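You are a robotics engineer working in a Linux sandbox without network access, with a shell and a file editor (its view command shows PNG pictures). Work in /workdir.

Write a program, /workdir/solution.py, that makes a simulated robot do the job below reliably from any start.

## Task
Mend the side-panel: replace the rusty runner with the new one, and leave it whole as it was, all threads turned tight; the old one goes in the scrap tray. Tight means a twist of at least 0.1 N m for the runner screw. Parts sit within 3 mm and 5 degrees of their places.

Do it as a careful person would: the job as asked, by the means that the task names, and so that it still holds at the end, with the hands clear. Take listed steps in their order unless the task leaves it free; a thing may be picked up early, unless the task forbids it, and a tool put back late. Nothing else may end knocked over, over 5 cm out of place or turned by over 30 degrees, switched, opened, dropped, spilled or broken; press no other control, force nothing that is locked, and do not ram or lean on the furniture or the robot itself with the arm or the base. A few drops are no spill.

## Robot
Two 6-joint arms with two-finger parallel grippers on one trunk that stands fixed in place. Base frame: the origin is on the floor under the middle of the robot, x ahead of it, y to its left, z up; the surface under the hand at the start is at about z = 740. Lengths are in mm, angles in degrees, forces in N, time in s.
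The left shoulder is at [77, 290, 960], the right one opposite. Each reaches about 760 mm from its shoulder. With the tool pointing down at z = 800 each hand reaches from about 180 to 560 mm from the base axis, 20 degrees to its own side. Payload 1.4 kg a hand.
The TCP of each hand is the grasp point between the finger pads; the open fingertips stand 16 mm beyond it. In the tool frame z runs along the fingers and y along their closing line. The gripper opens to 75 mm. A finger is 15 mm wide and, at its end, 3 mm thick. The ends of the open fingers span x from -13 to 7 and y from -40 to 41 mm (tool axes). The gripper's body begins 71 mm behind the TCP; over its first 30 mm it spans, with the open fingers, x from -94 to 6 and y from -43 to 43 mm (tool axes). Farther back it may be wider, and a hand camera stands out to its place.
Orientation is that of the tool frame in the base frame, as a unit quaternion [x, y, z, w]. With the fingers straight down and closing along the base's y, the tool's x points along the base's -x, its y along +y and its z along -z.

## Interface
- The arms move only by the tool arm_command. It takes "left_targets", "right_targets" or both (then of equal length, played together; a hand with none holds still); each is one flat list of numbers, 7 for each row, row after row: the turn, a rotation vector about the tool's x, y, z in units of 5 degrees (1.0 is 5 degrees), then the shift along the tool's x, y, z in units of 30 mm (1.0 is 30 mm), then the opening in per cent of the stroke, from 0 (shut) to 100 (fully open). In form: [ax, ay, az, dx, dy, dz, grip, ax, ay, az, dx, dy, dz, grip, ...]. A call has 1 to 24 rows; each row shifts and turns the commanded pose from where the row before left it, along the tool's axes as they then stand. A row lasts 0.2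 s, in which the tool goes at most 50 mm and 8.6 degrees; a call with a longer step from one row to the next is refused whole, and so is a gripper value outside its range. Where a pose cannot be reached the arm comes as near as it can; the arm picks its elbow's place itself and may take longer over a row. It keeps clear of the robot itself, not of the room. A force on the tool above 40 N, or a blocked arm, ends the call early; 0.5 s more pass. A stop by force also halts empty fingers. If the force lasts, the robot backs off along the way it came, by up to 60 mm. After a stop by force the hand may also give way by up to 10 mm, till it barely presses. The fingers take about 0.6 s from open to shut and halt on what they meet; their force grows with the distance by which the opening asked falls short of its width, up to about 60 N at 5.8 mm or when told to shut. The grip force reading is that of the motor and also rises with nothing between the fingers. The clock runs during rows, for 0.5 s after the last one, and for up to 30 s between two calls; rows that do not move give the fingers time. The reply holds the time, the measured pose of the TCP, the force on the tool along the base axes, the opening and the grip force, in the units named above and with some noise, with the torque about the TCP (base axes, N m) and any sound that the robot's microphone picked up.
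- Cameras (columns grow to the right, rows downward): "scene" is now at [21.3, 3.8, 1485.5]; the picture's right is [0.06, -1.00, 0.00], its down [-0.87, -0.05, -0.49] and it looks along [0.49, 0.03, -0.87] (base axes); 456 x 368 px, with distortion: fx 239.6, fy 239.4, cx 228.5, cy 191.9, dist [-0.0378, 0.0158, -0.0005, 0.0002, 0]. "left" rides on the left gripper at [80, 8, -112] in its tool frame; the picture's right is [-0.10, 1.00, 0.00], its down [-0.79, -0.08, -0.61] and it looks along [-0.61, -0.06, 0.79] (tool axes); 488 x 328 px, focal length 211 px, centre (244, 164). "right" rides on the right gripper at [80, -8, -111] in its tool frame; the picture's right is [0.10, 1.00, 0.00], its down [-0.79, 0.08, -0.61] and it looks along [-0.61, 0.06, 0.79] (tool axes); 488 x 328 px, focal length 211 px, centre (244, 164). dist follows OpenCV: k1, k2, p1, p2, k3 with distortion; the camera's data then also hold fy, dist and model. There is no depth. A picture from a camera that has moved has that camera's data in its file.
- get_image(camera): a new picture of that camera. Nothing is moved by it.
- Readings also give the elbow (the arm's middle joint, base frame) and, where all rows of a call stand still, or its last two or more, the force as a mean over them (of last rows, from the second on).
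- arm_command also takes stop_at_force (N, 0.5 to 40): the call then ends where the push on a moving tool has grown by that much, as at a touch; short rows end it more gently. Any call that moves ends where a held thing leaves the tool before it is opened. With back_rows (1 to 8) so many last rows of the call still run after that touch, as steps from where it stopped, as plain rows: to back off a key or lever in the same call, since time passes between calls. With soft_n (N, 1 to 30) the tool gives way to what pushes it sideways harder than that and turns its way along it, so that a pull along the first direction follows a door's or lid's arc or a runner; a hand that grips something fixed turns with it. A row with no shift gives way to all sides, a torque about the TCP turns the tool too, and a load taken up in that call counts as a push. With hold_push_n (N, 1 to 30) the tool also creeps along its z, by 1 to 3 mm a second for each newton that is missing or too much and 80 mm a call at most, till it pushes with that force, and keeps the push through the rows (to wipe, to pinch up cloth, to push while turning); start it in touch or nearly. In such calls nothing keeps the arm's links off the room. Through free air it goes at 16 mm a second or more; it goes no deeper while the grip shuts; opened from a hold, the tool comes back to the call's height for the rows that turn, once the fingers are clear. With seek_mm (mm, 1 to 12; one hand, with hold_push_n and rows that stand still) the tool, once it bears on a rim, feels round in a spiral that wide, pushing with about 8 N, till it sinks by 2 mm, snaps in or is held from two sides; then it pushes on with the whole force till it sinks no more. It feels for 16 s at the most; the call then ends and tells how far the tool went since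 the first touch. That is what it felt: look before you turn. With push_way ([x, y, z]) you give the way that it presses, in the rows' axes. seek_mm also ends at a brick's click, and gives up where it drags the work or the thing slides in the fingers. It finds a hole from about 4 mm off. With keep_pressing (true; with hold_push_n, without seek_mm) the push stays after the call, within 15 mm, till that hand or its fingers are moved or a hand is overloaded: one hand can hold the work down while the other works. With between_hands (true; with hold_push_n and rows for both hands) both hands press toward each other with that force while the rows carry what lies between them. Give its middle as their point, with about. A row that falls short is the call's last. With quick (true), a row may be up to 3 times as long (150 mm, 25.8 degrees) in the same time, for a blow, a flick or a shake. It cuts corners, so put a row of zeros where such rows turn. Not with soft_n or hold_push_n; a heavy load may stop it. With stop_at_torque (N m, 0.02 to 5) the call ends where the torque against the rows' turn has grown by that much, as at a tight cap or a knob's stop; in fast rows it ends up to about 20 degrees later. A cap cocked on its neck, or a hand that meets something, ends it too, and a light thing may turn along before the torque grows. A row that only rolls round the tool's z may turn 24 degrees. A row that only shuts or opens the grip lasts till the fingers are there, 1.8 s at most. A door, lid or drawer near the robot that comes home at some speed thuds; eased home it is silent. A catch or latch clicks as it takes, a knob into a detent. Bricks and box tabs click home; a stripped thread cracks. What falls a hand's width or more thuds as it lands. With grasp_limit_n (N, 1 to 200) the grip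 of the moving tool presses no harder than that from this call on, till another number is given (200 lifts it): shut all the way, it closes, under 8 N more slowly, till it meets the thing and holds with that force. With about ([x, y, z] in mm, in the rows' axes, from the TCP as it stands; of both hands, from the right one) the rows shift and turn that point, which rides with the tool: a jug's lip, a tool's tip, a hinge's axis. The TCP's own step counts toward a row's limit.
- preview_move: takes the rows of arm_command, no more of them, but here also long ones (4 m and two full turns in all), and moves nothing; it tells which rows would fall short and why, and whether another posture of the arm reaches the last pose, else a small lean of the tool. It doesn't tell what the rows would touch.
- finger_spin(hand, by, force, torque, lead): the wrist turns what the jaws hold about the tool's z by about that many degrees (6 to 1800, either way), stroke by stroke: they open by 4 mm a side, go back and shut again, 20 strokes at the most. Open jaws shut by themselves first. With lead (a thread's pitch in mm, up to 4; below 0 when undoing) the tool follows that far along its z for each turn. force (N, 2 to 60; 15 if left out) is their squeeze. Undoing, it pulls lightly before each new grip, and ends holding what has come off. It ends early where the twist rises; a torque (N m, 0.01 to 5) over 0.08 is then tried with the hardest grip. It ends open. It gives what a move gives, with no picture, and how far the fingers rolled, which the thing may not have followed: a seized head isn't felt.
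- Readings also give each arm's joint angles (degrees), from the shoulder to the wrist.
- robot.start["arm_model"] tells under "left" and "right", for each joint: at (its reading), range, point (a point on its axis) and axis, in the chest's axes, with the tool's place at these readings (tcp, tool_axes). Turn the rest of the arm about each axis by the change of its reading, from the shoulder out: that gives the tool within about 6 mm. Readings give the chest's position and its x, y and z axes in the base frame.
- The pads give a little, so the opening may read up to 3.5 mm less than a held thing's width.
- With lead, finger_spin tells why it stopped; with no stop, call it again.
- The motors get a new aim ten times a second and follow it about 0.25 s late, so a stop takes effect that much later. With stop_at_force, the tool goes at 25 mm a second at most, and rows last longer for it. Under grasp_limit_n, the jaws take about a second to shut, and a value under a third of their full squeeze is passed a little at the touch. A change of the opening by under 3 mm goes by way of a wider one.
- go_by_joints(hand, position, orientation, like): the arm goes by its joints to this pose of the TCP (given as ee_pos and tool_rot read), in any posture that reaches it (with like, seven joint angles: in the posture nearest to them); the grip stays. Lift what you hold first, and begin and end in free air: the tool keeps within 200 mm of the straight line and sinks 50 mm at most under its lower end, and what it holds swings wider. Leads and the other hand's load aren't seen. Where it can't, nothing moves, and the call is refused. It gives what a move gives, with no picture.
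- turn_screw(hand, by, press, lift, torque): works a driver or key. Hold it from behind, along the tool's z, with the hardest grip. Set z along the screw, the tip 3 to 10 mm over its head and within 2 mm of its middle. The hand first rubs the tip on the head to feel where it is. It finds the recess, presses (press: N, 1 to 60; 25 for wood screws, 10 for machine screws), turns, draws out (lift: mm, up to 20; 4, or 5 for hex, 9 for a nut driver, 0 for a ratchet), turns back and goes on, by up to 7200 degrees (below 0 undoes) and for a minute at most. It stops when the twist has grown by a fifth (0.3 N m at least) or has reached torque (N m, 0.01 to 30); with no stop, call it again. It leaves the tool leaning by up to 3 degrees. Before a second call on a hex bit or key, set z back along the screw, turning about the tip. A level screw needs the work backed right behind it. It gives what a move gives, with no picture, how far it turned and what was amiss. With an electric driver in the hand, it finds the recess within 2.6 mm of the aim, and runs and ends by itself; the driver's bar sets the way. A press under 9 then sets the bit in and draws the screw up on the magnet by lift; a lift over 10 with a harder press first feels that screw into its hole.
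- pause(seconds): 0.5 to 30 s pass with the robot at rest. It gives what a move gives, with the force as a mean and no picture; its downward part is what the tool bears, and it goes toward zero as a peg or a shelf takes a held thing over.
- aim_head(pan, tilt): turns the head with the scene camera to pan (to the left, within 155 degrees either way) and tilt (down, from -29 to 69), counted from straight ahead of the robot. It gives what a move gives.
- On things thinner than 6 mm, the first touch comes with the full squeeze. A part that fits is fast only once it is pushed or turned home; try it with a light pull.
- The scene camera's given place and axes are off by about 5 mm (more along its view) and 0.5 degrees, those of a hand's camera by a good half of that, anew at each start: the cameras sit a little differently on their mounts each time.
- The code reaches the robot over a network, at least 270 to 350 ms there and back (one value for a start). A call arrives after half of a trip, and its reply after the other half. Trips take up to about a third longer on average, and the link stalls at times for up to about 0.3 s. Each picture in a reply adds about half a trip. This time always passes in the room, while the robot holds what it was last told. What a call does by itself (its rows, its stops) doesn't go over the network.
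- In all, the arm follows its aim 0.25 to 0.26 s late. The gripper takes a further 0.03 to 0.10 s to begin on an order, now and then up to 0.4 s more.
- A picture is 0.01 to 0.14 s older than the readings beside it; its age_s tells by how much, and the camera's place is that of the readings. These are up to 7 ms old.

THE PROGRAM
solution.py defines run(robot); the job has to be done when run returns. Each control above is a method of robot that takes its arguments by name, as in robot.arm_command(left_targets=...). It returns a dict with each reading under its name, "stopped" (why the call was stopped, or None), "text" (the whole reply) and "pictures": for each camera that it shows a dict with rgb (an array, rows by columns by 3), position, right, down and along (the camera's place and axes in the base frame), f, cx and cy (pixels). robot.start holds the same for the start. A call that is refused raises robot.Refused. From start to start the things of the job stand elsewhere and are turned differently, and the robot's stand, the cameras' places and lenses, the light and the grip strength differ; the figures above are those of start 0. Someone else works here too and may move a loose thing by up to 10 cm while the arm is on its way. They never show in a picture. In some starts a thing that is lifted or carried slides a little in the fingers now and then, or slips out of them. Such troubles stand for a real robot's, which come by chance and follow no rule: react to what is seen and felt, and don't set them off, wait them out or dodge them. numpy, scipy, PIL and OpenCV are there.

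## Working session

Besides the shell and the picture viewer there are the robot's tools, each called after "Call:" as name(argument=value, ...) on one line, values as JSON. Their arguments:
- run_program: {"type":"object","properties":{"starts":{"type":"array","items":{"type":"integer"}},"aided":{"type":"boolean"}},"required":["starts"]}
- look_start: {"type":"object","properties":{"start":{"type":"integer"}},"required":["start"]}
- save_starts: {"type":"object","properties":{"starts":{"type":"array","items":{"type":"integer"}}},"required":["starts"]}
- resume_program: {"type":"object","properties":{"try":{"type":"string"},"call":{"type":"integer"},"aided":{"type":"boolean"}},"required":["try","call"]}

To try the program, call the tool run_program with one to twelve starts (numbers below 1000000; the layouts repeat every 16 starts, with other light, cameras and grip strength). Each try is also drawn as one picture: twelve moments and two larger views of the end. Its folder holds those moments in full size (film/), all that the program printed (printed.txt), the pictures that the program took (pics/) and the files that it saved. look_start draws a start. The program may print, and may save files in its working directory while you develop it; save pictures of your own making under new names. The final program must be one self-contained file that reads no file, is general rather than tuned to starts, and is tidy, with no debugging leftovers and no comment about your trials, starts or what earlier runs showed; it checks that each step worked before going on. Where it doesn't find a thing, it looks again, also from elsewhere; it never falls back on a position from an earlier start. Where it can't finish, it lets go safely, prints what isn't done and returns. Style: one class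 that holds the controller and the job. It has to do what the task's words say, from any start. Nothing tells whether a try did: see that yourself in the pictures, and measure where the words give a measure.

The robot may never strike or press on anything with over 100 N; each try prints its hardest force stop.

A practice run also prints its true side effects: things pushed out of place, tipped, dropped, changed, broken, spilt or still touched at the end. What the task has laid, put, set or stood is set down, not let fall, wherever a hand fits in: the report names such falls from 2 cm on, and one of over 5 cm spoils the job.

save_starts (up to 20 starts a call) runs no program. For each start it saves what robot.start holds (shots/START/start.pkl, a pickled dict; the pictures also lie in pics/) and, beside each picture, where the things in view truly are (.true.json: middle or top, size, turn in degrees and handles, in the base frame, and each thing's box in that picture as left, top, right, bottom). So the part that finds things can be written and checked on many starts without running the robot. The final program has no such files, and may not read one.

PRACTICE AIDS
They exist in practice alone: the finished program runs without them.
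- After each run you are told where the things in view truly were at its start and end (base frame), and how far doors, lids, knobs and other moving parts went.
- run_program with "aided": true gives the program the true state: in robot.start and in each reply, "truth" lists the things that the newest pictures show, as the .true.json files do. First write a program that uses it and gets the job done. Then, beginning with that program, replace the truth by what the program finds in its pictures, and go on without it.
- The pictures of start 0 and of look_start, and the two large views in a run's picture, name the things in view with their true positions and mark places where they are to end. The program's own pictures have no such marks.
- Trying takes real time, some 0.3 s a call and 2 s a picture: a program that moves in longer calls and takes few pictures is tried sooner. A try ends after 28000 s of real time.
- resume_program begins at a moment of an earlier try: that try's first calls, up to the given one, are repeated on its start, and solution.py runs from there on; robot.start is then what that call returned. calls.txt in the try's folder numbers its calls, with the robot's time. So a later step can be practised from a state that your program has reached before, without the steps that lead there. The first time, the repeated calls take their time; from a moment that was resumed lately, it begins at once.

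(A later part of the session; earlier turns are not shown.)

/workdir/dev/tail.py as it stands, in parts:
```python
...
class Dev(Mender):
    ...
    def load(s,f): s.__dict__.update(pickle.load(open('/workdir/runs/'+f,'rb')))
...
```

```bash
cd /workdir; for s in 56 57 62 51; do echo "=========== $s"; grep -v -E "stroke|   back|   lag" runs/023_start$s/out.txt | cut -c1-220 | head -120; done
```

```text
=========== 56
#15 t=32 turning left 14 100
#20 t=49   settled 1 0.35
#28 t=70   settled 1 0.69
#34 t=85   settled 1 0.45
#53 t=141 KEEP
#53 t=141 move left 14
#65 t=166   settled 1 0.79
#68 t=169 pinch [-0.06 -0.16  0.23] 9.6 [ 0.1 -0.2  2.5] [([-25, 105, 31], -83, 0)] [ 0.05  1.51  1.21 -0.94  0.16  0.04]
#69 t=171 pulled [ 0.53 -0.52  5.72] 9.6 [-0.2 -0.4 -1.4] [([-25, 105, 36], -83, 0)]
#71 t=176 peck 0 [0.1  0.04 7.51] [-0.41  0.45 -5.  ] 9.6 [0.2 0.9 5. ] [([35, 225, 22], -64, 0)]
#73 t=179 let go [([35, 225, 20], -65, 0)] ([-137, -67, 6], 87, 0)
#73 t=179 move left 14
#85 t=203   settled 1 1.02
#88 t=206 pinch [-0.43  0.19  0.23] 9.6 [ 0.  -0.4  3.3] [([35, 225, 19], -65, 0)] [-0.08  1.45  0.94 -0.66 -0.09 -0.15]
#89 t=209 pulled [ 0.42 -0.4   4.18] 9.6 [ 0.3 -0.4 -1.1] [([34, 225, 23], -65, 0)]
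#91 t=214 peck 0 [-0.55 -0.09  7.86] [-0.22 -0.38 -3.42] 9.6 [-1.2  0.2  5.3] [([-25, 105, 31], -84, 0)]
#93 t=216 let go [([-25, 105, 31], -84, 0)] ([-137, -67, 6], 87, 0)
#96 t=223   settled 1 0.27
#99 t=226 pinch [ 0.48 -0.43  0.68] 9.6 [0.8 0.1 1.9] [([-25, 105, 31], -84, 0)] 0
#100 t=229 pulled [ 0.  -0.1  0.4] 9.6 [ 0.4  0.  -1.5] [([-25, 105, 31], -84, 0)]
#101 t=230 pulled [-0.1 -0.   0.3] 9.6 [-1.6 -0.8 -1.7] [([-25, 105, 31], -84, 0)]
#102 t=231 pulled [-0.88  0.5   4.46] 9.6 [ 1.3 -1.  -1.8] [([-26, 106, 35], -84, 0)]
#104 t=234 DROP [-140.52  -58.51    1.  ] 50 9.6
#112 t=247 SHOT [-138.  -61.   10.] 0 -112.0
#118 t=261 repick 9.6
#121 t=266 DROP [ 27.61 140.    28.8 ] 50 9.6
#129 t=279 SHOT [  7. 140.  33.] 74 -90.0
#135 t=292 repick 9.6
#138 t=297 DROP [  1.53 219.33  19.3 ] 25 9.6
#146 t=310 SHOT [  6. 216.  24.] 74 -82.0
#152 t=323 repick 9.6
#155 t=329 DROP [-136.7   -81.73    1.  ] 12 9.6
#163 t=342 SHOT [-136.  -86.    6.] 74 -131.0
#169 t=355 repick 9.6
#172 t=361 DROP [-41.4  226.69  19.3 ] 25 9.6
#180 t=374 SHOT [-40. 224.  24.] 74 -83.0
#186 t=388 repick 9.6
#189 t=392 DROP [ -7.83 221.02  19.3 ] 18 9.6
#197 t=404 SHOT [  1. 219.  24.] 74 -62.0
#203 t=418 repick 9.3
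#206 t=423 DROP [-138.8   -83.43    1.  ] 35 9.3
#214 t=436 SHOT [-132.  -97.    6.] 74 -138.0
#220 t=450 repick 3.1
#223 t=455 DROP [ 48.73 192.     0.  ] 18 3.1
#231 t=468 SHOT [ 43. 188.   4.] 74 -60.0
#237 t=482 repick 0.0
#246 t=498 repick 9.6
#249 t=504 DROP [-21.66 -30.    28.6 ] 50 9.6
#257 t=516 SHOT [-28. -31.  33.] 74 -89.0
#264 t=535 repick 9.6
#267 t=540 DROP [-27.01  40.    28.6 ] 12 9.6
#275 t=553 SHOT [-30.  23.  33.] 74 -83.0
#282 t=573 repick 9.6
#285 t=578 DROP [ 26.32 227.71  19.3 ] 18 9.6
#293 t=591 SHOT [ 28. 231.  24.] 74 -80.0
#299 t=604 repick 3.1
#302 t=608 DROP [  2.29 140.    28.8 ] 12 3.4
#310 t=621 SHOT [ -2. 131.  33.] 75 94.0
#316 t=634 repick 0.0
#325 t=651 repick 9.6
#328 t=656 DROP [-33.32 140.    28.8 ] 50 9.6
#336 t=669 SHOT [-94. 142.   4.] 74 101.0
#342 t=682 repick 0.0
#351 t=699 repick 0.0
#360 t=717 repick 0.0
#363 t=720 turning left 14 100
#367 t=733   settled 1 1.16
#392 t=807 KEEP
#395 t=815   settled 1 0.26
#398 t=818 pinch [-0.04  0.18 -0.11] 9.6 [ 0.1 -0.9  2.3] [([-25, 10, 31], -94, 0)] 0
#399 t=820 pulled [0.11 0.1  0.3 ] 9.6 [-0.7 -0.1 -0.6] [([-25, 10, 31], -94, 0)]
#400 t=822 pulled [0.01 0.31 0.56] 9.6 [-0.8  1.1 -0.6] [([-25, 11, 32], -94, 0)]
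#401 t=823 pulled [-0.36  0.89  3.1 ] 9.6 [-0.2 -0.9 -1. ] [([-26, 11, 34], -94, 1)]
#403 t=827 DROP [-110.    221.07    0.  ] 12 9.6
#411 t=839 SHOT [-96. 222.   4.] 74 -97.0
#417 t=852 repick 9.6
#420 t=858 DROP [-134.41  -71.6     1.  ] 50 9.6
#428 t=870 SHOT [-140.  -75.    6.] 77 -137.0
#434 t=884 repick 9.6
#437 t=889 DROP [  8.34 229.98  19.3 ] 12 9.6
=========== 57
#16 t=36 turning left 14 100
#22 t=55   settled 2 0.6
#47 t=129 KEEP
#47 t=129 move left 14
#59 t=153   settled 1 0.37
#62 t=156 pinch [-0.07 -0.03 -0.15] 9.5 [-0.8  0.4  3. ] [([-25, 105, 31], -76, 0)] [-0.04  1.83  0.75 -0.8  -0.11 -0.08]
#63 t=159 pulled [0.11 0.19 1.01] 9.5 [ 1.7 -0.6 -1.1] [([-26, 105, 32], -76, 0)]
#64 t=160 pulled [ 0.05  0.5  11.12] 9.5 [-0.1 -0.3 -1.3] [([-26, 106, 42], -76, 0)]
#66 t=165 peck 0 [0.73 0.51 8.09] [-0.34  0.25 -5.29] 9.5 [-1.   0.6  5. ] [([35, 225, 22], -58, 0)]
#68 t=168 let go [([35, 226, 20], -58, 0)] ([27, -232, 6], -159, 0)
#68 t=168 move left 14
#80 t=192   settled 1 1.01
#83 t=194 pinch [-0.68  0.83  0.18] 9.5 [-0.5  0.4  1.1] [([36, 225, 20], -58, 0)] [-0.02  1.46  1.22 -1.26 -0.02 -0.49]
#84 t=197 pulled [0.67 0.29 5.55] 9.5 [ 0.8 -0.1 -1.4] [([35, 225, 24], -58, 0)]
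#86 t=202 peck 0 [ 0.81 -0.19  8.8 ] [ 0.29 -0.31  0.51] 9.5 [-1.3  0.2  7.2] [([-23, 105, 36], -76, 0)]
#89 t=209 peck 1 [-0.74  0.79  8.  ] [-1.    0.   -4.26] 9.5 [-0.1  0.5  5.1] [([-25, 105, 31], -77, 0)]
#91 t=212 let go [([-25, 105, 31], -77, 0)] ([27, -232, 6], -159, 0)
#94 t=218   settled 1 0.56
#97 t=221 pinch [ 0.93 -0.31  0.28] 9.5 [-0.2 -0.3  4.2] [([-25, 105, 31], -77, 0)] 0
#98 t=224 pulled [0.1 0.1 0.3] 9.5 [-0.4 -0.4 -0.1] [([-25, 105, 31], -77, 0)]
#99 t=225 pulled [0.11 0.09 0.61] 9.5 [ 1.5 -0.7 -2.4] [([-25, 105, 31], -77, 0)]
#100 t=226 pulled [0.04 0.37 2.72] 9.5 [ 0.7  0.1 -1.2] [([-25, 105, 33], -77, 0)]
#102 t=229 DROP [-22.5 -40.   28.6] 35 9.5
#110 t=241 SHOT [-21. -39.  36.] 0 -90.0
#117 t=261 repick 9.6
#120 t=266 DROP [-27.76  40.    28.6 ] 18 9.6
#128 t=278 SHOT [-26.  32.  33.] 75 -33.0
#135 t=297 repick 14.8
#138 t=302 DROP [-110.    154.94    0.  ] 12 14.8
#146 t=314 SHOT [-103.  158.    4.] 75 -62.0
#152 t=328 repick 2.9
#161 t=344 repick 3.2
#164 t=349 DROP [ 24.79 221.52  19.3 ] 18 3.2
#172 t=362 SHOT [ 51. 216.  24.] 75 77.0
#178 t=375 repick 9.4
#181 t=379 DROP [  1.28 229.99  19.3 ] 25 9.4
#189 t=392 SHOT [ 11. 218.  24.] 74 -81.0
#195 t=405 repick 14.8
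#198 t=409 DROP [-33.83 225.97  19.3 ] 25 14.8
#206 t=421 SHOT [-38. 236.  24.] 75 -110.0
#212 t=434 repick 9.4
#215 t=440 DROP [ 15.   -26.85  28.8 ] 18 9.4
#223 t=452 SHOT [ 26. -44.  33.] 74 -152.0
#230 t=471 repick 0.0
#239 t=488 repick 0.0
#248 t=505 repick 0.0
#251 t=508 turning right 14 100
#255 t=521   settled 1 1.06
#280 t=594 KEEP
#285 t=609   settled 1 0.81
#288 t=612 pinch [0.25 0.02 0.37] 9.4 [0.5 0.2 0.6] [([-25, 10, 31], 33, 0)] 0
#289 t=615 pulled [0.2  0.2  0.33] 9.4 [ 0.  -0.7  0.9] [([-25, 10, 31], 33, 0)]
#290 t=616 pulled [-0.01  0.49  0.54] 9.4 [-0.2  0.8 -1. ] [([-25, 11, 31], 33, 0)]
#291 t=617 pulled [-0.    0.59  0.94] 9.4 [-0.4  0.  -1.1] [([-25, 11, 32], 33, 0)]
#293 t=621 DROP [  8.73 225.88  19.3 ] 35 9.4
#301 t=633 SHOT [ 14. 224.  28.] 0 60.0
#307 t=646 repick 9.4
#310 t=651 DROP [ 15.   -21.98  28.8 ] 18 9.4
#318 t=664 SHOT [ 15. -23.  37.] 0 34.0
#325 t=683 repick 9.5
#328 t=687 DROP [-28.37 -30.    28.6 ] 12 9.5
#336 t=699 SHOT [-25. -30.  36.] 0 36.0
#342 t=714 repick 9.5
#345 t=718 DROP [-27.02  40.    28.6 ] 18 9.5
#353 t=730 SHOT [-22.  33.  33.] 74 38.0
#360 t=750 repick 14.0
#363 t=754 DROP [ 27.71 192.     0.  ] 50 14.0
#371 t=766 SHOT [ 31. 192.   4.] 74 146.0
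#377 t=779 repick 0.0
#386 t=796 repick 9.5
#389 t=801 DROP [-36.95 192.     0.  ] 18 9.4
#397 t=813 SHOT [-39. 197.   4.] 75 -130.0
#403 t=827 repick 0.0
#412 t=843 repick 0.0
#421 t=860 repick 0.0
=========== 62
#16 t=35 turning left 14 100
#21 t=51   settled 1 0.98
#48 t=129   settled 2 0.56
#51 t=135 KEEP
#51 t=135 move left 14
#63 t=158   settled 1 0.39
#66 t=161 pinch [ 0.07  0.14 -0.07] 9.4 [ 0.8 -0.3  3.8] [([-25, 105, 31], -108, 0)] [ 0.06  2.16  0.97 -0.62  0.27 -0.13]
#67 t=163 pulled [0.41 0.56 1.4 ] 9.4 [-0.5 -0.8 -1.6] [([-25, 105, 32], -108, 0)]
#68 t=164 pulled [ 1.21 -0.17 13.71] 9.4 [-0.8  0.8 -0.5] [([-24, 105, 44], -108, 0)]
#72 t=174 peck 0 [ 0.82 -0.55  7.7 ] [-0.07 -0.04 -4.75] 9.4 [-2.6  1.3  4.5] [([35, 225, 23], -91, 0)]
#74 t=177 let go [([35, 225, 20], -92, 0)] ([121, -246, 6], 169, 0)
#74 t=177 move left 14
#86 t=201   settled 1 0.62
#89 t=204 pinch [-0.34  0.08  0.08] 9.4 [-1.   0.7  1. ] [([35, 225, 20], -92, 1)] [ 0.02  2.05  1.07 -0.65 -0.02 -0.21]
#90 t=206 pulled [0.18 0.16 4.2 ] 9.4 [-0.8  0.  -1.2] [([35, 225, 22], -92, 1)]
#93 t=213 peck 0 [-0.2  -0.57  7.97] [-0.04  0.02 -4.1 ] 9.4 [-1.1 -0.1  5.1] [([-25, 105, 31], -108, 0)]
#95 t=216 let go [([-25, 105, 31], -108, 0)] ([121, -246, 6], 169, 0)
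#98 t=223   settled 1 0.69
#101 t=225 pinch [-2.27  1.68 -0.16] 9.4 [0.1 0.  2.9] [([-25, 105, 31], -108, 0)] 0
#102 t=228 pulled [-0.09  0.1   0.51] 9.4 [-0.2 -0.8 -1. ] [([-25, 105, 31], -109, 0)]
#103 t=229 pulled [-0.09  0.29  0.91] 9.4 [-0.6  0.3 -2.6] [([-25, 105, 31], -108, 0)]
#104 t=230 pulled [-0.64  0.75  3.54] 9.4 [ 2.2 -1.7 -1. ] [([-26, 105, 34], -108, 0)]
#106 t=233 DROP [ 30.4  227.85  19.3 ] 50 9.4
#114 t=245 SHOT [ 41. 231.  24.] 75 -80.0
#120 t=258 repick 9.4
#123 t=261 DROP [-20.88 222.95  19.3 ] 50 9.4
#131 t=273 SHOT [-39. 229.  24.] 74 -120.0
#137 t=286 repick 9.4
#140 t=290 DROP [-15.38 222.21  19.3 ] 18 9.4
#148 t=302 SHOT [  2. 235.  24.] 74 48.0
#154 t=314 repick 14.9
#157 t=319 DROP [-110.    177.39    0.  ] 12 14.9
#165 t=331 SHOT [-108.  178.    4.] 74 34.0
#171 t=344 repick 14.9
#174 t=349 DROP [-26.23  40.    28.6 ] 18 14.7
#182 t=361 SHOT [-36.  28.  33.] 75 133.0
#189 t=380 repick 9.4
#192 t=384 DROP [-28.04  70.    28.6 ] 18 9.4
#200 t=396 SHOT [-17.  69.  33.] 74 117.0
#206 t=410 repick 3.0
#216 t=431 repick 9.6
#219 t=435 DROP [-24.08 188.     0.  ] 12 9.6
#227 t=452 SHOT [-28. 184.   4.] 74 108.0
#233 t=465 repick 0.0
#242 t=480 repick 0.0
#251 t=497 repick 0.0
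#254 t=500 turning right 14 100
#259 t=515   settled 1 1.1
#284 t=587 KEEP
#289 t=602   settled 1 0.64
#292 t=605 pinch [ 0.88 -0.86 -0.48] 9.4 [-0.3 -1.   3.1] [([-25, 10, 31], -102, 0)] 0
#293 t=608 pulled [ 0.  -0.   0.4] 9.4 [-0.2  0.5  0.2] [([-25, 10, 31], -102, 0)]
#294 t=609 pulled [-0.29 -0.5   1.  ] 9.4 [ 2.2 -1.9 -1.5] [([-25, 10, 31], -102, 0)]
#295 t=610 pulled [-0.09  0.09  0.9 ] 9.4 [-0.4  0.  -4. ] [([-25, 10, 31], -102, 0)]
#297 t=613 turning right 14 100
#302 t=628   settled 1 0.43
#327 t=700 KEEP
#330 t=707   settled 1 0.74
#333 t=709 pinch [1.41 0.05 0.39] 9.6 [ 0.3 -0.7  2.5] [([-25, -85, 31], -69, 0)] 0
#334 t=712 pulled [0.11 0.01 0.6 ] 9.6 [-0.2  0.4  0.3] [([-25, -85, 31], -69, 0)]
#335 t=713 pulled [ 0.03 -0.09  1.2 ] 9.6 [ 2.1  0.6 -4. ] [([-25, -85, 31], -69, 0)]
=========== 51
#16 t=37 turning left 14 100
#22 t=56   settled 2 0.87
#46 t=127   settled 1 1.02
#51 t=140 KEEP
#51 t=140 move left 14
#63 t=164   settled 1 0.57
#66 t=168 pinch [ 0.31 -0.    0.4 ] 9.4 [0.  0.2 4. ] [([-25, 105, 31], -97, 0)] [ 0.03  1.61  0.98 -0.9   0.18 -0.05]
#67 t=170 pulled [ 0.41 -0.01  3.28] 9.4 [ 0.  -0.4 -1.2] [([-25, 105, 33], -97, 0)]
#68 t=171 pulled [-0.55  0.69 12.99] 9.4 [ 0.8 -0.2 -0.5] [([-26, 106, 43], -97, 0)]
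#70 t=176 peck 0 [-0.54 -0.31  8.62] [ 0.7   0.54 -5.86] 9.4 [-2.   0.3  4. ] [([35, 225, 21], -79, 0)]
#72 t=179 let go [([35, 225, 20], -79, 0)] ([-15, -217, 6], 0, 0)
#72 t=179 move left 14
#84 t=204   settled 1 1.14
#87 t=207 pinch [ 0.3  -0.33  0.11] 9.4 [ 0.3 -0.4  4. ] [([35, 225, 19], -80, 0)] [-0.01  1.76  0.83 -0.82 -0.29 -0.27]
#88 t=209 pulled [-0.18  0.2   5.2 ] 9.4 [ 1.   0.6 -1.8] [([34, 225, 24], -80, 0)]
#90 t=214 peck 0 [0.13 0.17 8.23] [ 0.39  0.08 -3.7 ] 9.4 [-0.9  0.6  5.7] [([-25, 105, 31], -99, 0)]
#92 t=217 let go [([-25, 105, 31], -99, 0)] ([-15, -217, 6], 0, 0)
#95 t=224   settled 1 0.58
#98 t=227 pinch [-0.41  0.2   0.25] 9.4 [-1.8  0.2  1.5] [([-25, 105, 31], -99, 0)] 0
#99 t=229 pulled [0.1  0.11 0.38] 9.4 [ 0.8  0.4 -2. ] [([-25, 105, 31], -99, 0)]
#100 t=230 pulled [-0.3   0.21  0.67] 9.4 [-0.1 -0.6  0.8] [([-26, 105, 31], -99, 0)]
#101 t=232 pulled [-0.78  0.41  3.54] 9.4 [ 0.8  0.  -1.3] [([-26, 106, 34], -99, 1)]
#103 t=234 DROP [-21.71  40.    28.6 ] 18 9.4
#111 t=247 SHOT [-24.  27.  33.] 74 35.0
#117 t=260 repick 2.9
#126 t=276 repick 0.0
#136 t=298 repick 0.0
#139 t=301 turning left 14 100
#144 t=319   settled 1 0.78
#178 t=422   settled 5 141.44
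#185 t=446 look l 0/1 w0 False [0. 0. 0.]
#190 t=455   settled 5 156.41
#203 t=474   settled 5 228.29
#217 t=494   settled 5 381.05
#224 t=504 look l 12/15 w0 False [-0.4  0.1 -0.2]
#229 t=519   settled 5 762.15
#232 t=525 FAILED the fingers keep losing a screw's head
```

```bash
cd /workdir; sed -n '/#139 /,$p' runs/023_start51/out.txt | cut -c1-200 | head -90
```

```text
#139 t=301 turning left 14 100
#142 t=315    lag [ 0.18 -0.73 -0.34  0.32  0.59  0.35] [ 0.09  0.75 -1.06  0.05  0.25  0.21]
#144 t=319    lag [ 0.09 -0.43 -0.87  0.59  0.46  0.64] [ 0.52  0.64  0.03 -0.01 -0.13 -0.38]
#144 t=319   settled 1 0.78
#146 t=324 stroke 199 9.0 [-4.3  2.4  1.3] [([-25, 10, 26], 110, 0)]
#147 t=327    back [-0.3  -1.58 -0.89] -1.2 [0.09 0.47 0.  ] True
#148 t=330 stroke 398 9.4 [-1.   0.2 -0.6] [([-25, 10, 27], -50, 0)]
#149 t=333    back [-2.25 -1.07 -0.7 ] -2.4 [0.77 0.8  0.  ] True
#150 t=336 stroke 598 9.7 [-1.5  2.5  0.4] [([-25, 10, 27], 152, 0)]
#151 t=340    back [-0.87 -1.18 -0.9 ] -1.4 [1.03 1.15 0.  ] True
#152 t=343 stroke 797 9.4 [-3.7  3.1  1.8] [([-25, 10, 28], -7, 0)]
#153 t=346    back [-1.21 -0.33 -0.91] -1.1 [1.39 1.25 0.  ] True
#154 t=349 stroke 996 9.4 [-1.6 -0.5 -0.6] [([-25, 10, 28], -167, 0)]
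#155 t=352    back [ 2.87  3.57 -0.5 ] 4.5 [0.53 0.18 0.  ] True
#156 t=355 stroke 1196 9.4 [-4.2  1.4  0.3] [([-25, 10, 29], 34, 0)]
#157 t=358    back [-0.67 -2.62 -0.81] -2.2 [0.73 0.96 0.  ] True
#158 t=362 stroke 1395 9.4 [-1.   0.4  2. ] [([-25, 10, 29], -128, 0)]
#159 t=365    back [-1.48 -0.19 -0.6 ] -1.3 [1.17 1.02 0.  ] True
#160 t=368 stroke 1594 9.4 [-3.6  2.3  1.6] [([-25, 10, 30], 73, 0)]
#161 t=371    back [-0.25  1.77 -1.  ] 0.9 [1.25 0.49 0.  ] True
#162 t=374 stroke 1794 9.4 [-2.4  3.1  1.7] [([-25, 10, 30], -88, 0)]
#163 t=377    back [ 0.88 -2.15 -1.01] -0.7 [0.98 1.13 0.  ] True
#164 t=380 stroke 1993 9.4 [-2.1  1.   1.1] [([-25, 10, 31], 112, 0)]
#165 t=384    back [ 1.22  4.68 -1.19] 3.9 [ 0.62 -0.27  0.  ] True
#166 t=387 stroke 2192 9.4 [-0.8  0.4  1.5] [([-25, 10, 32], -48, 0)]
#167 t=390    back [ 3.29  1.56 -0.5 ] 3.5 [-0.37 -0.74  0.  ] True
#168 t=392 stroke 2192 4.7 [-2.6  1.1  7.5] [([-25, 10, 31], -78, 0)]
#169 t=394    back [-7.06  6.39  0.36] -1.4 [ 1.13 -2.24  0.  ] False
#172 t=404    lag [ -0.45  -1.99   6.16 -18.77  14.1  108.54] [  -0.91   -2.96   16.1   -22.49    0.25 -105.65]
#174 t=410    lag [ -1.53  -1.77   7.41 -37.85  17.68  71.06] [ 31.04  46.49  -8.07 -25.3    3.49 -42.15]
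#175 t=413    lag [ -1.04  -2.47   9.48 -63.77  14.92  76.5 ] [ -6.32  93.78 -21.4  -32.71  -8.85 -41.27]
#176 t=416    lag [  2.8   -7.62  15.93 -81.72   8.63  88.03] [-69.29 132.13 -48.02 -36.77 -27.59 -41.5 ]
#177 t=419    lag [  14.34  -33.62   74.08 -100.81   13.89   97.59] [-118.23  140.03  -79.61  -40.41  -42.97  -37.81]
#178 t=422    lag [  22.16  -39.81   75.22 -107.31   30.55   92.75] [-107.23   88.07 -107.86  -48.93  -35.29  -36.62]
#178 t=422   settled 5 141.44
#180 t=427 stroke 2192 0.0 [ 1.6 -1.1  0.2] [([-25, 10, 31], -74, 0)]
#181 t=434    back [-0.45 -4.79 -1.26] -3.4 [ 1.27 -0.8   0.  ] False
#184 t=446    lag [  32.71  -51.86   94.12 -124.24   60.93  103.22] [-110.31   60.84 -119.77  -65.32  -33.05  -47.75]
#185 t=446 look l 0/1 w0 False [0. 0. 0.]
#186 t=450    lag [ 49.21 -20.57  20.09  13.54 132.24  12.23] [ -97.99    4.42 -143.61  -91.25  -17.76  -63.35]
#187 t=452    lag [ 75.29 -59.36  76.65  12.45 146.57 -77.42] [ -94.5  -129.48 -154.6  -113.98    9.3   -70.21]
#188 t=453    lag [  98.4   -88.68   60.67   14.01  120.71 -153.69] [ -99.01 -134.32 -151.08 -112.88   10.24  -68.84]
#189 t=454    lag [ 126.92 -104.31  127.52 -122.23  178.33  -51.54] [-106.28 -137.48 -150.08 -113.15    8.54  -70.37]
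#190 t=455    lag [ 130.46  -73.64   54.85 -129.93  -14.34    3.88] [-110.57 -136.73 -146.66 -112.22    9.18  -67.89]
#190 t=455   settled 5 156.41
#192 t=458 stroke 2192 0.0 [ 0.  -0.4  0.8] []
#193 t=460    back [-117.16   65.07  215.15] -49.2 [ 2.77 -2.3   0.  ] False
#196 t=464    lag [ -8.41 -96.68 -10.35 103.25  -9.14  27.49] [-146.11 -155.44 -131.67  -60.69   80.07    0.57]
#199 t=468    lag [  90.14 -100.58   72.31   -3.07  118.89   67.24] [-142.62 -153.02 -136.82  -60.42   80.24    0.64]
#200 t=470    lag [ 128.1  -106.88  103.42  -81.02  177.65   10.29] [-195.53 -160.47 -137.01  -63.74   74.77   15.59]
#201 t=471    lag [ -82.67 -106.63   57.94  -96.08  180.67    9.59] [-205.71 -163.27 -134.61  -64.97   73.36   17.06]
#202 t=472    lag [  51.   -105.57   56.71   40.77   85.66 -180.49] [-206.16 -164.02 -134.79  -65.15   73.15   17.2 ]
#203 t=474    lag [  28.29 -106.69  130.48 -125.81  -11.4  -113.58] [-206.16 -164.02 -134.79  -65.15   73.15   17.2 ]
#203 t=474   settled 5 228.29
#205 t=476 stroke 2192 0.0 [ 0.3 -0.3 -0.8] []
#206 t=478    back [-213.34   21.23  208.85] -151.3 [ 4.27 -3.8   0.  ] False
#210 t=485    lag [ -89.2  -143.34   38.55   84.14  -40.74   -4.83] [-136.96 -199.13  -81.06  -53.4    40.41   24.14]
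#213 t=488    lag [ -39.08 -129.15   90.59  -15.97   97.91  -91.31] [-176.06 -191.13  -86.62  -61.39   43.78   30.51]
#214 t=490    lag [  34.3  -134.57   91.57   -4.16  115.42  -21.4 ] [-199.94 -259.37  -39.05  -42.84   30.51   21.74]
#215 t=491    lag [  83.02 -134.92   89.74    1.84  139.19    8.14] [-200.31 -263.79  -36.56  -41.41   30.24   22.82]
#216 t=493    lag [   6.94 -145.35  148.15  -72.23  -42.58  -44.59] [-244.43 -297.09  -28.07  -36.38   17.26   37.29]
#217 t=494    lag [ 125.46 -115.92   54.76   21.96   86.59   60.78] [-226.91 -334.54  -44.18  -46.42   38.2    24.36]
#217 t=494   settled 5 381.05
#219 t=498 stroke 2192 0.0 [ 0.6  0.1 -0.3] []
#220 t=500    back [-458.64   47.6   177.89] -323.7 [ 5.77 -5.3   0.  ] False
#223 t=504    lag [ -39.5  -157.11   90.44  -24.03    8.6     8.44] [-344.65 -336.06  -69.25  -39.52   27.21  106.84]
#224 t=504 look l 12/15 w0 False [-0.4  0.1 -0.2]
#225 t=507    lag [ -22.45 -139.36   65.09  183.41   32.37 -109.69] [-260.41 -340.83 -160.42  -40.4    61.82   85.42]
#226 t=509    lag [  97.59 -137.08   59.5   124.91   91.89  -96.34] [-439.01 -441.46 -111.96  -55.91   37.04  123.08]
#227 t=513    lag [ -13.03 -143.81   84.43  -33.14  -53.27   35.7 ] [-439.23 -546.09  -50.98  -25.85  -27.28  107.52]
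#228 t=514    lag [  -8.61 -145.31   61.4   116.12   26.36 -161.99] [-424.53 -527.41  -70.39  -32.7   -16.09  107.35]
#229 t=519    lag [ -14.38 -146.05   74.7    39.09  -34.06 -160.54] [-459.95 -611.59  -80.08    3.11  -59.17   51.73]
#229 t=519   settled 5 762.15
#231 t=523 stroke 2192 0.0 [ 0.6 -0.2 -0.2] []
#232 t=525    back [-628.51  146.99  244.13] -391.4 [ 7.27 -6.8   0.  ] False
#232 t=525 FAILED the fingers keep losing a screw's head
```

View /workdir/runs/023_start51/film.png

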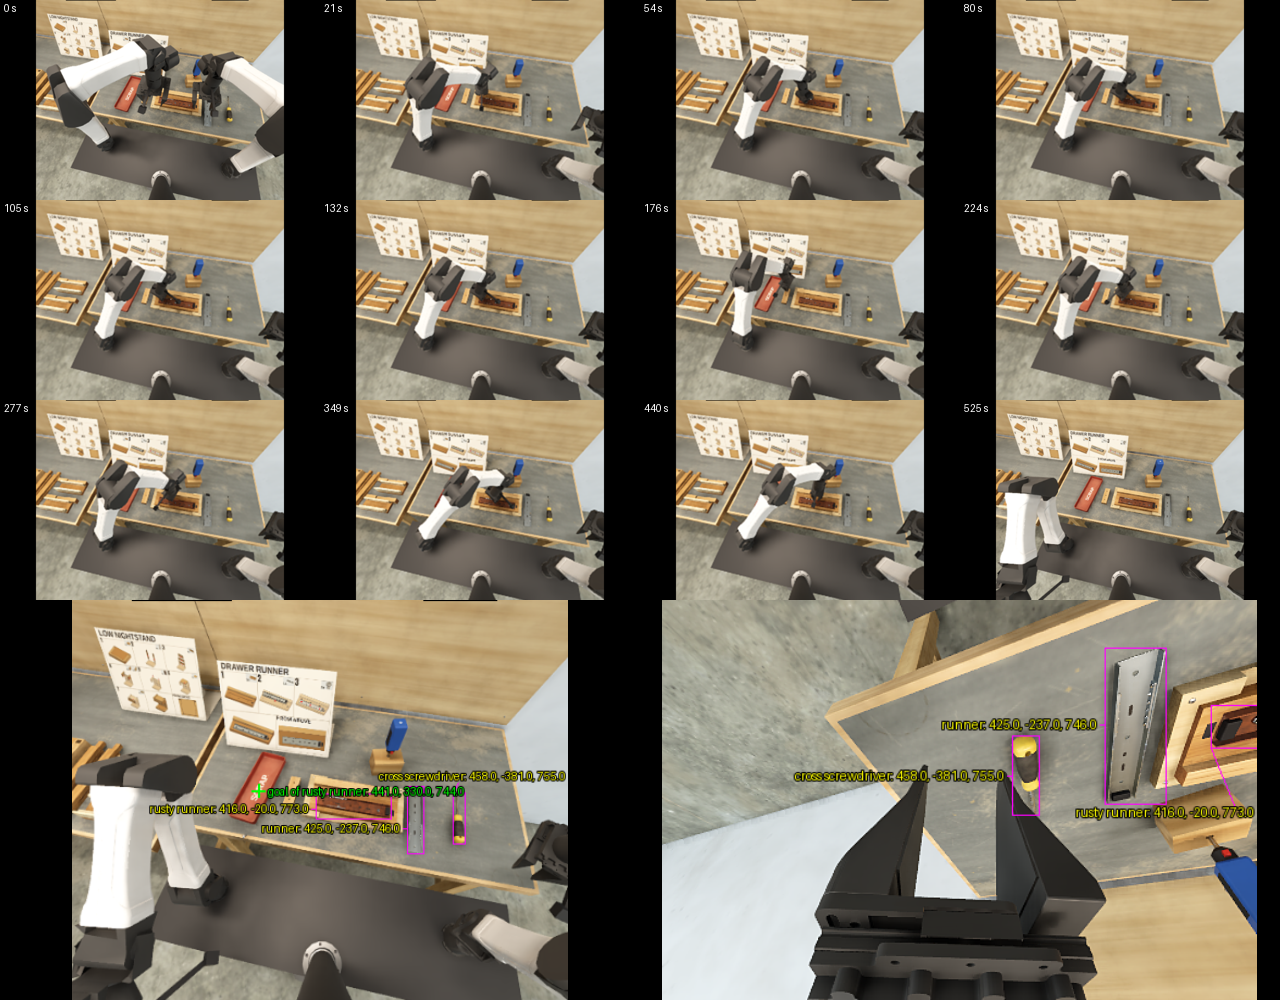

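```bash
cd /workdir; python3 - <<'P'
import pickle,numpy as np
L=pickle.load(open('runs/023_start51/log.pkl','rb'))
for i in range(165,176):
    n,r=L[i]; print(i,n,r.get('time_s'),r.get('left_joint angles'),r.get('left_ee_pos'),r.get('stopped'))
    print('   ',[l for l in r['text'].splitlines() if not l.startswith(('left','right','chest','head','time','truth'))][:4])
print(L[0][1]['arm_model']['left']['range'])
P
sed -n 165,176p runs/023_start51/calls.txt | cut -c1-300
```

```text
165 arm_command 383.5 [39.6, 54.8, 0.0, 67.7, 60.9, 74.7, -101.1] [419.4, -0.9, 785.6] None
    []
166 arm_command 386.8 [40.4, 54.8, 0.0, 67.4, 60.6, 100.5, 99.2] [409.8, -14.8, 786.9] None
    []
167 arm_command 390.1 [39.7, 55.2, 0.0, 66.7, 61.1, 74.6, -101.0] [421.4, -3.9, 786.3] None
    []
168 arm_command 392.4 [39.9, 50.3, 0.0, 76.3, 43.0, 88.5, 7.3] [403.2, -0.1, 786.4] None
    []
169 arm_command 394.1 [39.9, 50.2, 0.0, 76.3, 42.9, 89.2, 7.1] [405.4, 1.4, 787.2] None
    []
170 arm_command 400.0 [39.5, 53.1, 0.0, 62.2, 60.6, 91.4, 37.3] [400.7, -11.0, 825.4] None
    []
171 arm_command 401.7 [39.5, 51.6, 0.0, 65.1, 54.3, 88.9, 7.4] [414.9, -4.0, 823.3] None
    []
172 arm_command 404.4 [39.4, 52.0, 0.0, 71.5, 46.1, 87.7, 6.7] [412.8, -4.9, 793.5] None
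    []
173 get_image None None None None
    ['taken']
174 arm_command 409.8 [39.7, 51.2, 0.0, 73.0, 35.4, 83.0, -54.9] [472.0, -22.3, 800.0] None
    []
175 arm_command 412.7 [41.1, 50.5, 0.0, 72.3, 26.1, 74.6, -49.5] [476.6, -79.4, 822.5] None
    []
[[-148.0, 173.0], [-88.0, 118.0], [0.0, 0.0], [2.0, 175.0], [-88.0, 88.0], [2.0, 178.0], [-118.0, 118.0]]
165 383.5 s arm_command
166 386.8 s arm_command
167 390.1 s arm_command
168 392.4 s arm_command
169 394.1 s arm_command
170 400.0 s arm_command
171 401.7 s arm_command
172 404.4 s arm_command
173 404.8 s get_image
174 409.8 s arm_command
175 412.7 s arm_command
176 415.9 s arm_command
```

```bash
cd /workdir; python3 - <<'P'
import pickle,numpy as np
L=pickle.load(open('runs/023_start51/log.pkl','rb'))
for i in (167,168,169,170,171,172):
    n,r=L[i]; print(i,'-----'); print('\n'.join(l[:400] for l in r['text'].splitlines() if not l.startswith(('right','chest','head'))))
    print(r.keys())
P
```

```text
167 -----
time_s: 390.1
left_ee_pos: [421.4, -3.9, 786.3]
left_tool_rot: [0.932, 0.336, -0.128, 0.046]
left_ft_force: [0.1, 0.0, 0.6]
left_wrist_torque: [0.03, 0.02, -0.03]
left_finger_gap: 20.5
left_grasp_force: 0.3
left_joint angles: [39.7, 55.2, 0.0, 66.7, 61.1, 74.6, -101.0]
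left_elbow: [242.0, 148.9, 1110.9]
left joints allow a turn about the tool's z of: [10.0, -220.0]
dict_keys(['stopped', 'text', 'time_s', 'left_ee_pos', 'left_tool_rot', 'left_ft_force', 'left_wrist_torque', 'left_finger_gap', 'left_grasp_force', 'left_joint angles', 'left_elbow', 'right_ee_pos', 'right_tool_rot', 'right_ft_force', 'right_wrist_torque', 'right_finger_gap', 'right_grasp_force', 'right_joint angles', 'right_elbow', "left joints allow a turn about the tool's z of", 'chest position', 'chest axes', 'head pan, tilt', 'truth', 'pictures'])
168 -----
time_s: 392.4
left_ee_pos: [403.2, -0.1, 786.4]
left_tool_rot: [0.281, 0.955, -0.048, 0.078]
left_ft_force: [-2.6, 1.1, 7.5]
left_wrist_torque: [-0.13, -0.14, -0.03]
left_finger_gap: 4.7
left_grasp_force: 52.2
left_joint angles: [39.9, 50.3, 0.0, 76.3, 43.0, 88.5, 7.3]
left_elbow: [230.9, 157.0, 1129.0]
left joints allow a turn about the tool's z of: [130.0, -110.0]
dict_keys(['stopped', 'text', 'time_s', 'left_ee_pos', 'left_tool_rot', 'left_ft_force', 'left_wrist_torque', 'left_finger_gap', 'left_grasp_force', 'left_joint angles', 'left_elbow', 'right_ee_pos', 'right_tool_rot', 'right_ft_force', 'right_wrist_torque', 'right_finger_gap', 'right_grasp_force', 'right_joint angles', 'right_elbow', "left joints allow a turn about the tool's z of", 'chest position', 'chest axes', 'head pan, tilt', 'truth', 'pictures'])
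169 -----
time_s: 394.1
left_ee_pos: [405.4, 1.4, 787.2]
left_tool_rot: [0.282, 0.955, -0.043, 0.082]
left_ft_force: [-0.7, -0.5, -0.2]
left_wrist_torque: [0.01, -0.02, -0.02]
left_finger_gap: 19.8
left_grasp_force: 0.0
left_joint angles: [39.9, 50.2, 0.0, 76.3, 42.9, 89.2, 7.1]
left_elbow: [230.9, 157.0, 1129.0]
left hand out of reach, approached as far as the arm can: row 1 (row 1: the arm can't take that pose from this posture; short by 0.0 mm and 3.0 degrees)
left joints allow a turn about the tool's z of: [130.0, -110.0]
dict_keys(['stopped', 'text', 'time_s', 'left_ee_pos', 'left_tool_rot', 'left_ft_force', 'left_wrist_torque', 'left_finger_gap', 'left_grasp_force', 'left_joint angles', 'left_elbow', 'left hand out of reach, approached as far as the arm can', 'right_ee_pos', 'right_tool_rot', 'right_ft_force', 'right_wrist_torque', 'right_finger_gap', 'right_grasp_force', 'right_joint angles', 'right_elbow', "left joints allow a turn about the tool's z of", 'chest position', 'chest axes', 'head pan, tilt', 'truth', 'pictures'])
170 -----
time_s: 400.0
left_ee_pos: [400.7, -11.0, 825.4]
left_tool_rot: [0.019, 0.999, -0.013, 0.036]
left_ft_force: [-1.2, 0.2, 0.2]
left_wrist_torque: [0.01, -0.03, 0.03]
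left_finger_gap: 19.8
left_grasp_force: 0.2
left_joint angles: [39.5, 53.1, 0.0, 62.2, 60.6, 91.4, 37.3]
left_elbow: [238.0, 153.0, 1118.9]
left joints allow a turn about the tool's z of: [160.0, -80.0]
dict_keys(['stopped', 'text', 'time_s', 'left_ee_pos', 'left_tool_rot', 'left_ft_force', 'left_wrist_torque', 'left_finger_gap', 'left_grasp_force', 'left_joint angles', 'left_elbow', 'right_ee_pos', 'right_tool_rot', 'right_ft_force', 'right_wrist_torque', 'right_finger_gap', 'right_grasp_force', 'right_joint angles', 'right_elbow', "left joints allow a turn about the tool's z of", 'chest position', 'chest axes', 'head pan, tilt', 'truth', 'pictures'])
171 -----
time_s: 401.7
left_ee_pos: [414.9, -4.0, 823.3]
left_tool_rot: [0.277, 0.958, -0.04, 0.068]
left_ft_force: [1.8, -2.6, 0.2]
left_wrist_torque: [0.03, 0.05, 0.01]
left_finger_gap: 19.8
left_grasp_force: 0.0
left_joint angles: [39.5, 51.6, 0.0, 65.1, 54.3, 88.9, 7.4]
left_elbow: [235.1, 155.9, 1124.0]
left joints allow a turn about the tool's z of: [130.0, -110.0]
dict_keys(['stopped', 'text', 'time_s', 'left_ee_pos', 'left_tool_rot', 'left_ft_force', 'left_wrist_torque', 'left_finger_gap', 'left_grasp_force', 'left_joint angles', 'left_elbow', 'right_ee_pos', 'right_tool_rot', 'right_ft_force', 'right_wrist_torque', 'right_finger_gap', 'right_grasp_force', 'right_joint angles', 'right_elbow', "left joints allow a turn about the tool's z of", 'chest position', 'chest axes', 'head pan, tilt', 'truth', 'pictures'])
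172 -----
time_s: 404.4
left_ee_pos: [412.8, -4.9, 793.5]
left_tool_rot: [0.282, 0.955, -0.054, 0.076]
left_ft_force: [1.3, -1.2, -0.2]
left_wrist_torque: [-0.02, 0.02, 0.02]
left_finger_gap: 19.8
left_grasp_force: 0.1
left_joint angles: [39.4, 52.0, 0.0, 71.5, 46.1, 87.7, 6.7]
left_elbow: [236.0, 154.9, 1122.0]
left joints allow a turn about the tool's z of: [130.0, -110.0]
dict_keys(['stopped', 'text', 'time_s', 'left_ee_pos', 'left_tool_rot', 'left_ft_force', 'left_wrist_torque', 'left_finger_gap', 'left_grasp_force', 'left_joint angles', 'left_elbow', 'right_ee_pos', 'right_tool_rot', 'right_ft_force', 'right_wrist_torque', 'right_finger_gap', 'right_grasp_force', 'right_joint angles', 'right_elbow', "left joints allow a turn about the tool's z of", 'chest position', 'chest axes', 'head pan, tilt', 'truth', 'pictures'])
```

```bash
cd /workdir; python3 - <<'P'
import pickle,numpy as np,glob,collections,re
keys=collections.Counter()
for f in sorted(glob.glob('runs/*/log.pkl')):
    try: L=pickle.load(open(f,'rb'))
    except Exception as e: continue
    c=0
    for i,e in enumerate(L):
        r=e[1] if isinstance(e[1],dict) else e[-1]
        if not isinstance(r,dict): continue
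        for k in r: keys[re.sub(r'\d+','N',k)]+=1
        for k in r:
            if 'out of reach' in k and c<4 and f>'runs/011':
                c+=1; print(f[5:17],i,r.get('time_s'),str(r[k])[:200],r.get('stopped'))
for k,v in keys.most_common(): print(v,k)
P
```

```text
019_start32/ 178 844.4 row 1 (row 1: joint 6 at its end (1 is at the shoulder); short by 6.0 mm and 9.0 degrees) None
023_start51/ 169 394.1 row 1 (row 1: the arm can't take that pose from this posture; short by 0.0 mm and 3.0 degrees) None
023_start51/ 187 451.7 row 5 (row 5: joint 4 at its end (1 is at the shoulder); short by 35.0 mm and 9.0 degrees) None
023_start51/ 188 452.8 row 1 (row 1: joint 4 at its end (1 is at the shoulder); short by 29.0 mm and 7.0 degrees) None
023_start51/ 189 454.0 row 1 (row 1: joint 4 at its end (1 is at the shoulder); short by 22.0 mm and 6.0 degrees) None
6938 stopped
6938 text
6938 truth
6938 pictures
5677 time_s
5677 left_ee_pos
5677 left_tool_rot
5677 left_ft_force
5677 left_wrist_torque
5677 left_finger_gap
5677 left_grasp_force
5677 left_joint angles
5677 left_elbow
5677 right_ee_pos
5677 right_tool_rot
5677 right_ft_force
5677 right_wrist_torque
5677 right_finger_gap
5677 right_grasp_force
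5677 right_joint angles
5677 right_elbow
5677 chest position
5677 chest axes
5677 head pan, tilt
3191 left joints allow a turn about the tool's z of
2386 right joints allow a turn about the tool's z of
1269 taken
515 left_mean force
515 right_mean force
83 stops so far
56 stopped in row N (left hand)
50 arm_model
43 stopped in row N (right hand)
36 left hand out of reach, approached as far as the arm can
2 fingers rolled
2 strokes
1 heard
1 right hand out of reach, approached as far as the arm can
1 the left wrist leant on something, up to N N
```

```bash
cd /workdir; sed -n '/#254 /,$p' runs/023_start62/out.txt | grep -v "   back" | cut -c1-200 | head -90; grep -h -E "pulled|pinch|move " runs/021_start6[12]/out.txt runs/021_start54/out.txt| cut -c1-150 | head -80
```

```text
#254 t=500 turning right 14 100
#257 t=512    lag [ 0.18 -0.8  -0.41  0.52  0.35  0.52] [-0.04 -0.13  0.8   0.02 -0.07  0.32]
#259 t=515    lag [ 0.26 -1.06 -0.23  0.36  0.29  0.31] [ 0.62  0.04 -1.43 -0.23  0.11 -0.23]
#259 t=515   settled 1 1.1
#261 t=520 stroke 199 9.0 [-1.3 -2.1  1.2] [([-25, 10, 26], 108, 0)]
#263 t=526 stroke 398 9.4 [-4.1 -1.1  1.1] [([-25, 10, 27], -51, 0)]
#265 t=532 stroke 598 9.4 [-0.3 -0.5  1. ] [([-25, 10, 27], 149, 0)]
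#267 t=539 stroke 797 9.6 [ 0.6 -0.3  1. ] [([-25, 10, 28], -10, 0)]
#269 t=545 stroke 996 9.4 [0.4 0.1 0.9] [([-25, 10, 28], -169, 0)]
#271 t=551 stroke 1195 9.4 [0.  1.  0.2] [([-25, 10, 29], 29, 0)]
#273 t=557 stroke 1394 9.4 [-3.1 -0.7  0.4] [([-25, 10, 29], -129, 0)]
#275 t=563 stroke 1594 9.4 [-2.8 -1.5  0.4] [([-25, 10, 30], 71, 0)]
#277 t=569 stroke 1793 9.6 [-2.7 -0.8  0.5] [([-25, 10, 30], -90, 0)]
#279 t=575 stroke 1993 9.4 [-3.8 -1.4  0.4] [([-25, 10, 31], 111, 0)]
#281 t=581 stroke 2192 9.6 [ 0.4 -0.1 -0.1] [([-24, 10, 32], -49, 1)]
#283 t=586 stroke 2299 9.6 [ 0.  -0.3  0.3] [([-25, 10, 31], -102, 0)]
#284 t=587 KEEP
#287 t=599    lag [ 0.21 -1.2   0.61 -0.42  0.57  0.47] [-1.65  0.51 -7.82  0.    0.03  0.06]
#289 t=602    lag [ 0.14 -1.03  0.29  0.    0.34  0.44] [ 0.61  0.03  0.04  0.2   0.28 -0.04]
#289 t=602   settled 1 0.64
#292 t=605 pinch [ 0.88 -0.86 -0.48] 9.4 [-0.3 -1.   3.1] [([-25, 10, 31], -102, 0)] 0
#293 t=608 pulled [ 0.  -0.   0.4] 9.4 [-0.2  0.5  0.2] [([-25, 10, 31], -102, 0)]
#294 t=609 pulled [-0.29 -0.5   1.  ] 9.4 [ 2.2 -1.9 -1.5] [([-25, 10, 31], -102, 0)]
#295 t=610 pulled [-0.09  0.09  0.9 ] 9.4 [-0.4  0.  -4. ] [([-25, 10, 31], -102, 0)]
#297 t=613 turning right 14 100
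#300 t=624    lag [ 0.18 -1.13 -0.1   0.3   0.39  0.43] [-0.68 -0.07 -0.25 -0.1  -0.05  0.1 ]
#302 t=628    lag [ 0.26 -1.17 -0.23  0.5   0.51  0.1 ] [ 0.01 -0.26 -0.78 -0.   -0.13 -0.41]
#302 t=628   settled 1 0.43
#304 t=632 stroke 200 9.1 [-4.3 -1.5  1.7] [([-25, -85, 26], 109, 0)]
#306 t=639 stroke 399 9.4 [-4.2  0.6  2.7] [([-25, -85, 27], -50, 0)]
#308 t=645 stroke 599 9.4 [-1.8  0.2 -0.5] [([-25, -85, 27], 150, 0)]
#310 t=651 stroke 798 9.4 [-3.1 -1.2  0.3] [([-25, -85, 28], -10, 0)]
#312 t=657 stroke 998 9.4 [-3.6  0.1  0.7] [([-25, -85, 28], -170, 0)]
#314 t=662 stroke 1198 9.6 [-0.5 -0.4 -0.2] [([-25, -85, 29], 31, 0)]
#316 t=669 stroke 1397 9.4 [-0.6  0.1 -0.8] [([-25, -85, 29], -130, 0)]
#318 t=675 stroke 1596 9.6 [-2.3 -0.4  0.2] [([-25, -85, 30], 72, 0)]
#320 t=681 stroke 1796 9.4 [-4.3  0.5  0.7] [([-25, -85, 30], -85, 0)]
#322 t=687 stroke 1996 9.6 [-4.6 -1.6  0.9] [([-25, -85, 31], 116, 0)]
#324 t=693 stroke 2195 9.4 [-3.1 -0.5  1.6] [([-25, -85, 32], -44, 1)]
#326 t=698 stroke 2299 9.6 [1.5 1.5 2.8] [([-25, -85, 31], -68, 0)]
#327 t=700 KEEP
#328 t=703    lag [ 0.01 -1.28 -0.38  0.98 -0.01  0.06] [-0.18 -0.29 -0.98 -0.35  0.23  0.01]
#330 t=707    lag [-0.19 -1.2  -0.45  1.01 -0.21  0.23] [ 0.11 -0.77  0.32 -0.08  0.05  0.34]
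#330 t=707   settled 1 0.74
#333 t=709 pinch [1.41 0.05 0.39] 9.6 [ 0.3 -0.7  2.5] [([-25, -85, 31], -69, 0)] 0
#334 t=712 pulled [0.11 0.01 0.6 ] 9.6 [-0.2  0.4  0.3] [([-25, -85, 31], -69, 0)]
#335 t=713 pulled [ 0.03 -0.09  1.2 ] 9.6 [ 2.1  0.6 -4. ] [([-25, -85, 31], -69, 0)]
#118 t=306 move right 41
#126 t=324 pinch [-0.07 -0.79  2.77] 9.0 [-1.1  0.2  1.1] [([-25, -85, 32], -49, 1)]
#127 t=327 pulled 15.288758687558698 9.0 [-0.4 -0.1 -1.1] [([-31, -87, 45], -49, 1)]
#137 t=346 move left 32
#148 t=374 pinch [ 0.27 -0.2   4.35] 9.3 [-1.1  0.1  1.3] [([-25, 10, 31], -41, 0)]
#149 t=376 pulled 8.788785467977505 9.3 [ 0.4  0.2 -0.5] [([-29, 13, 39], -41, 2)]
#161 t=400 move left 23
#168 t=411 pinch [ 1.05 -0.46  5.63] 9.0 [ 0.2 -0.2  1.2] [([-25, 105, 31], -105, 0)]
#169 t=414 pulled 2.9917174612152166 9.0 [ 0.6 -1.3 -8.2] [([-25, 105, 33], -103, 0)]
#195 t=467 pinch [-0.99  0.8   1.76] 9.6 [-0.6 -0.9  1.6] [([-25, 105, 31], 22, 0)]
#196 t=470 pulled 12.998321466130164 9.6 [-0.6 -0.2 -0.4] [([-30, 107, 43], 22, 1)]
#261 t=617 move left 23
#269 t=634 pinch [-1.64  0.71  1.62] 9.0 [-0.7  1.1  1.5] [([36, 225, 20], 52, 1)]
#270 t=638 pulled 11.187576527087913 9.0 [ 2.2 -0.6 -1.3] [([31, 226, 29], 51, 2)]
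#282 t=660 move right 41
#291 t=682 pinch [-0.9  -0.96  1.16] 9.0 [-1.8 -1.7  1.9] [([-34, 226, 20], -18, 2)]
#292 t=686 pulled 8.65098359244223 9.0 [ 2.2  3.1 -0.8] [([-36, 225, 25], -18, 2)]
#304 t=710 move left 32
#312 t=727 pinch [ 0.88 -0.06  2.52] 9.0 [-1.6  0.3  4.9] [([1, 225, 19], -17, 2)]
#313 t=730 pulled 12.853076721282832 9.0 [-0.4  0.3 -1. ] [([-6, 227, 31], -17, 2)]
#101 t=284 move right 35
#109 t=301 pinch [-0.17 -0.44  3.41] 9.4 [-0.4 -0.4  1.3] [([-25, -85, 31], -51, 0)]
#110 t=304 pulled 19.30776034918165 9.4 [-0.5  0.1 -0.4] [([-31, -88, 50], -51, 1)]
#99 t=284 move right 35
#107 t=302 pinch [ 0.3  -0.39  3.47] 9.0 [-0.5  0.3  1.4] [([-25, -84, 31], -43, 1)]
#108 t=305 pulled 14.044508526638879 9.0 [-0.9 -0.7 -0.8] [([-32, -87, 44], -43, 1)]
#120 t=329 move left 23
#129 t=352 pinch [ 1.16 -0.93  4.07] 9.4 [ 0.  -0.2  1.4] [([-24, 10, 31], -47, 0)]
#130 t=355 pulled 8.651550231293186 9.4 [-0.6  1.  -0.5] [([-28, 14, 38], -47, 1)]
#142 t=378 move left 14
#149 t=390 pinch [0.59 0.11 3.05] 9.4 [ 0.5 -0.4  2.5] [([-25, 105, 32], -49, 1)]
#150 t=393 pulled 11.59652010363925 9.4 [-0.7  0.1 -1.2] [([-29, 108, 42], -49, 1)]
#225 t=551 move left 14
#234 t=573 pinch [ 1.21 -0.33  0.6 ] 9.4 [ 1.1 -0.8  2.5] [([35, 225, 19], -33, 1)]
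#235 t=576 pulled 12.401107804215258 9.4 [-0.7  0.2 -0.6] [([30, 227, 30], -33, 1)]
#247 t=599 move right 35
#261 t=629 pinch [-1.33 -2.52 -0.62] 9.0 [-0.6 -1.6  1.3] [([-35, 225, 20], -17, 2)]
#262 t=632 pulled 10.472591118614673 9.0 [-0.5  0.9 -1. ] [([-37, 223, 28], -17, 2)]
#274 t=656 move left 23
#282 t=673 pinch [ 0.84 -0.59  2.68] 9.2 [-0.5  0.   1.3] [([0, 225, 20], -24, 3)]
#283 t=676 pulled 13.260709124822256 9.2 [-0.6 -0.2 -0.3] [([-5, 227, 31], -24, 3)]
```

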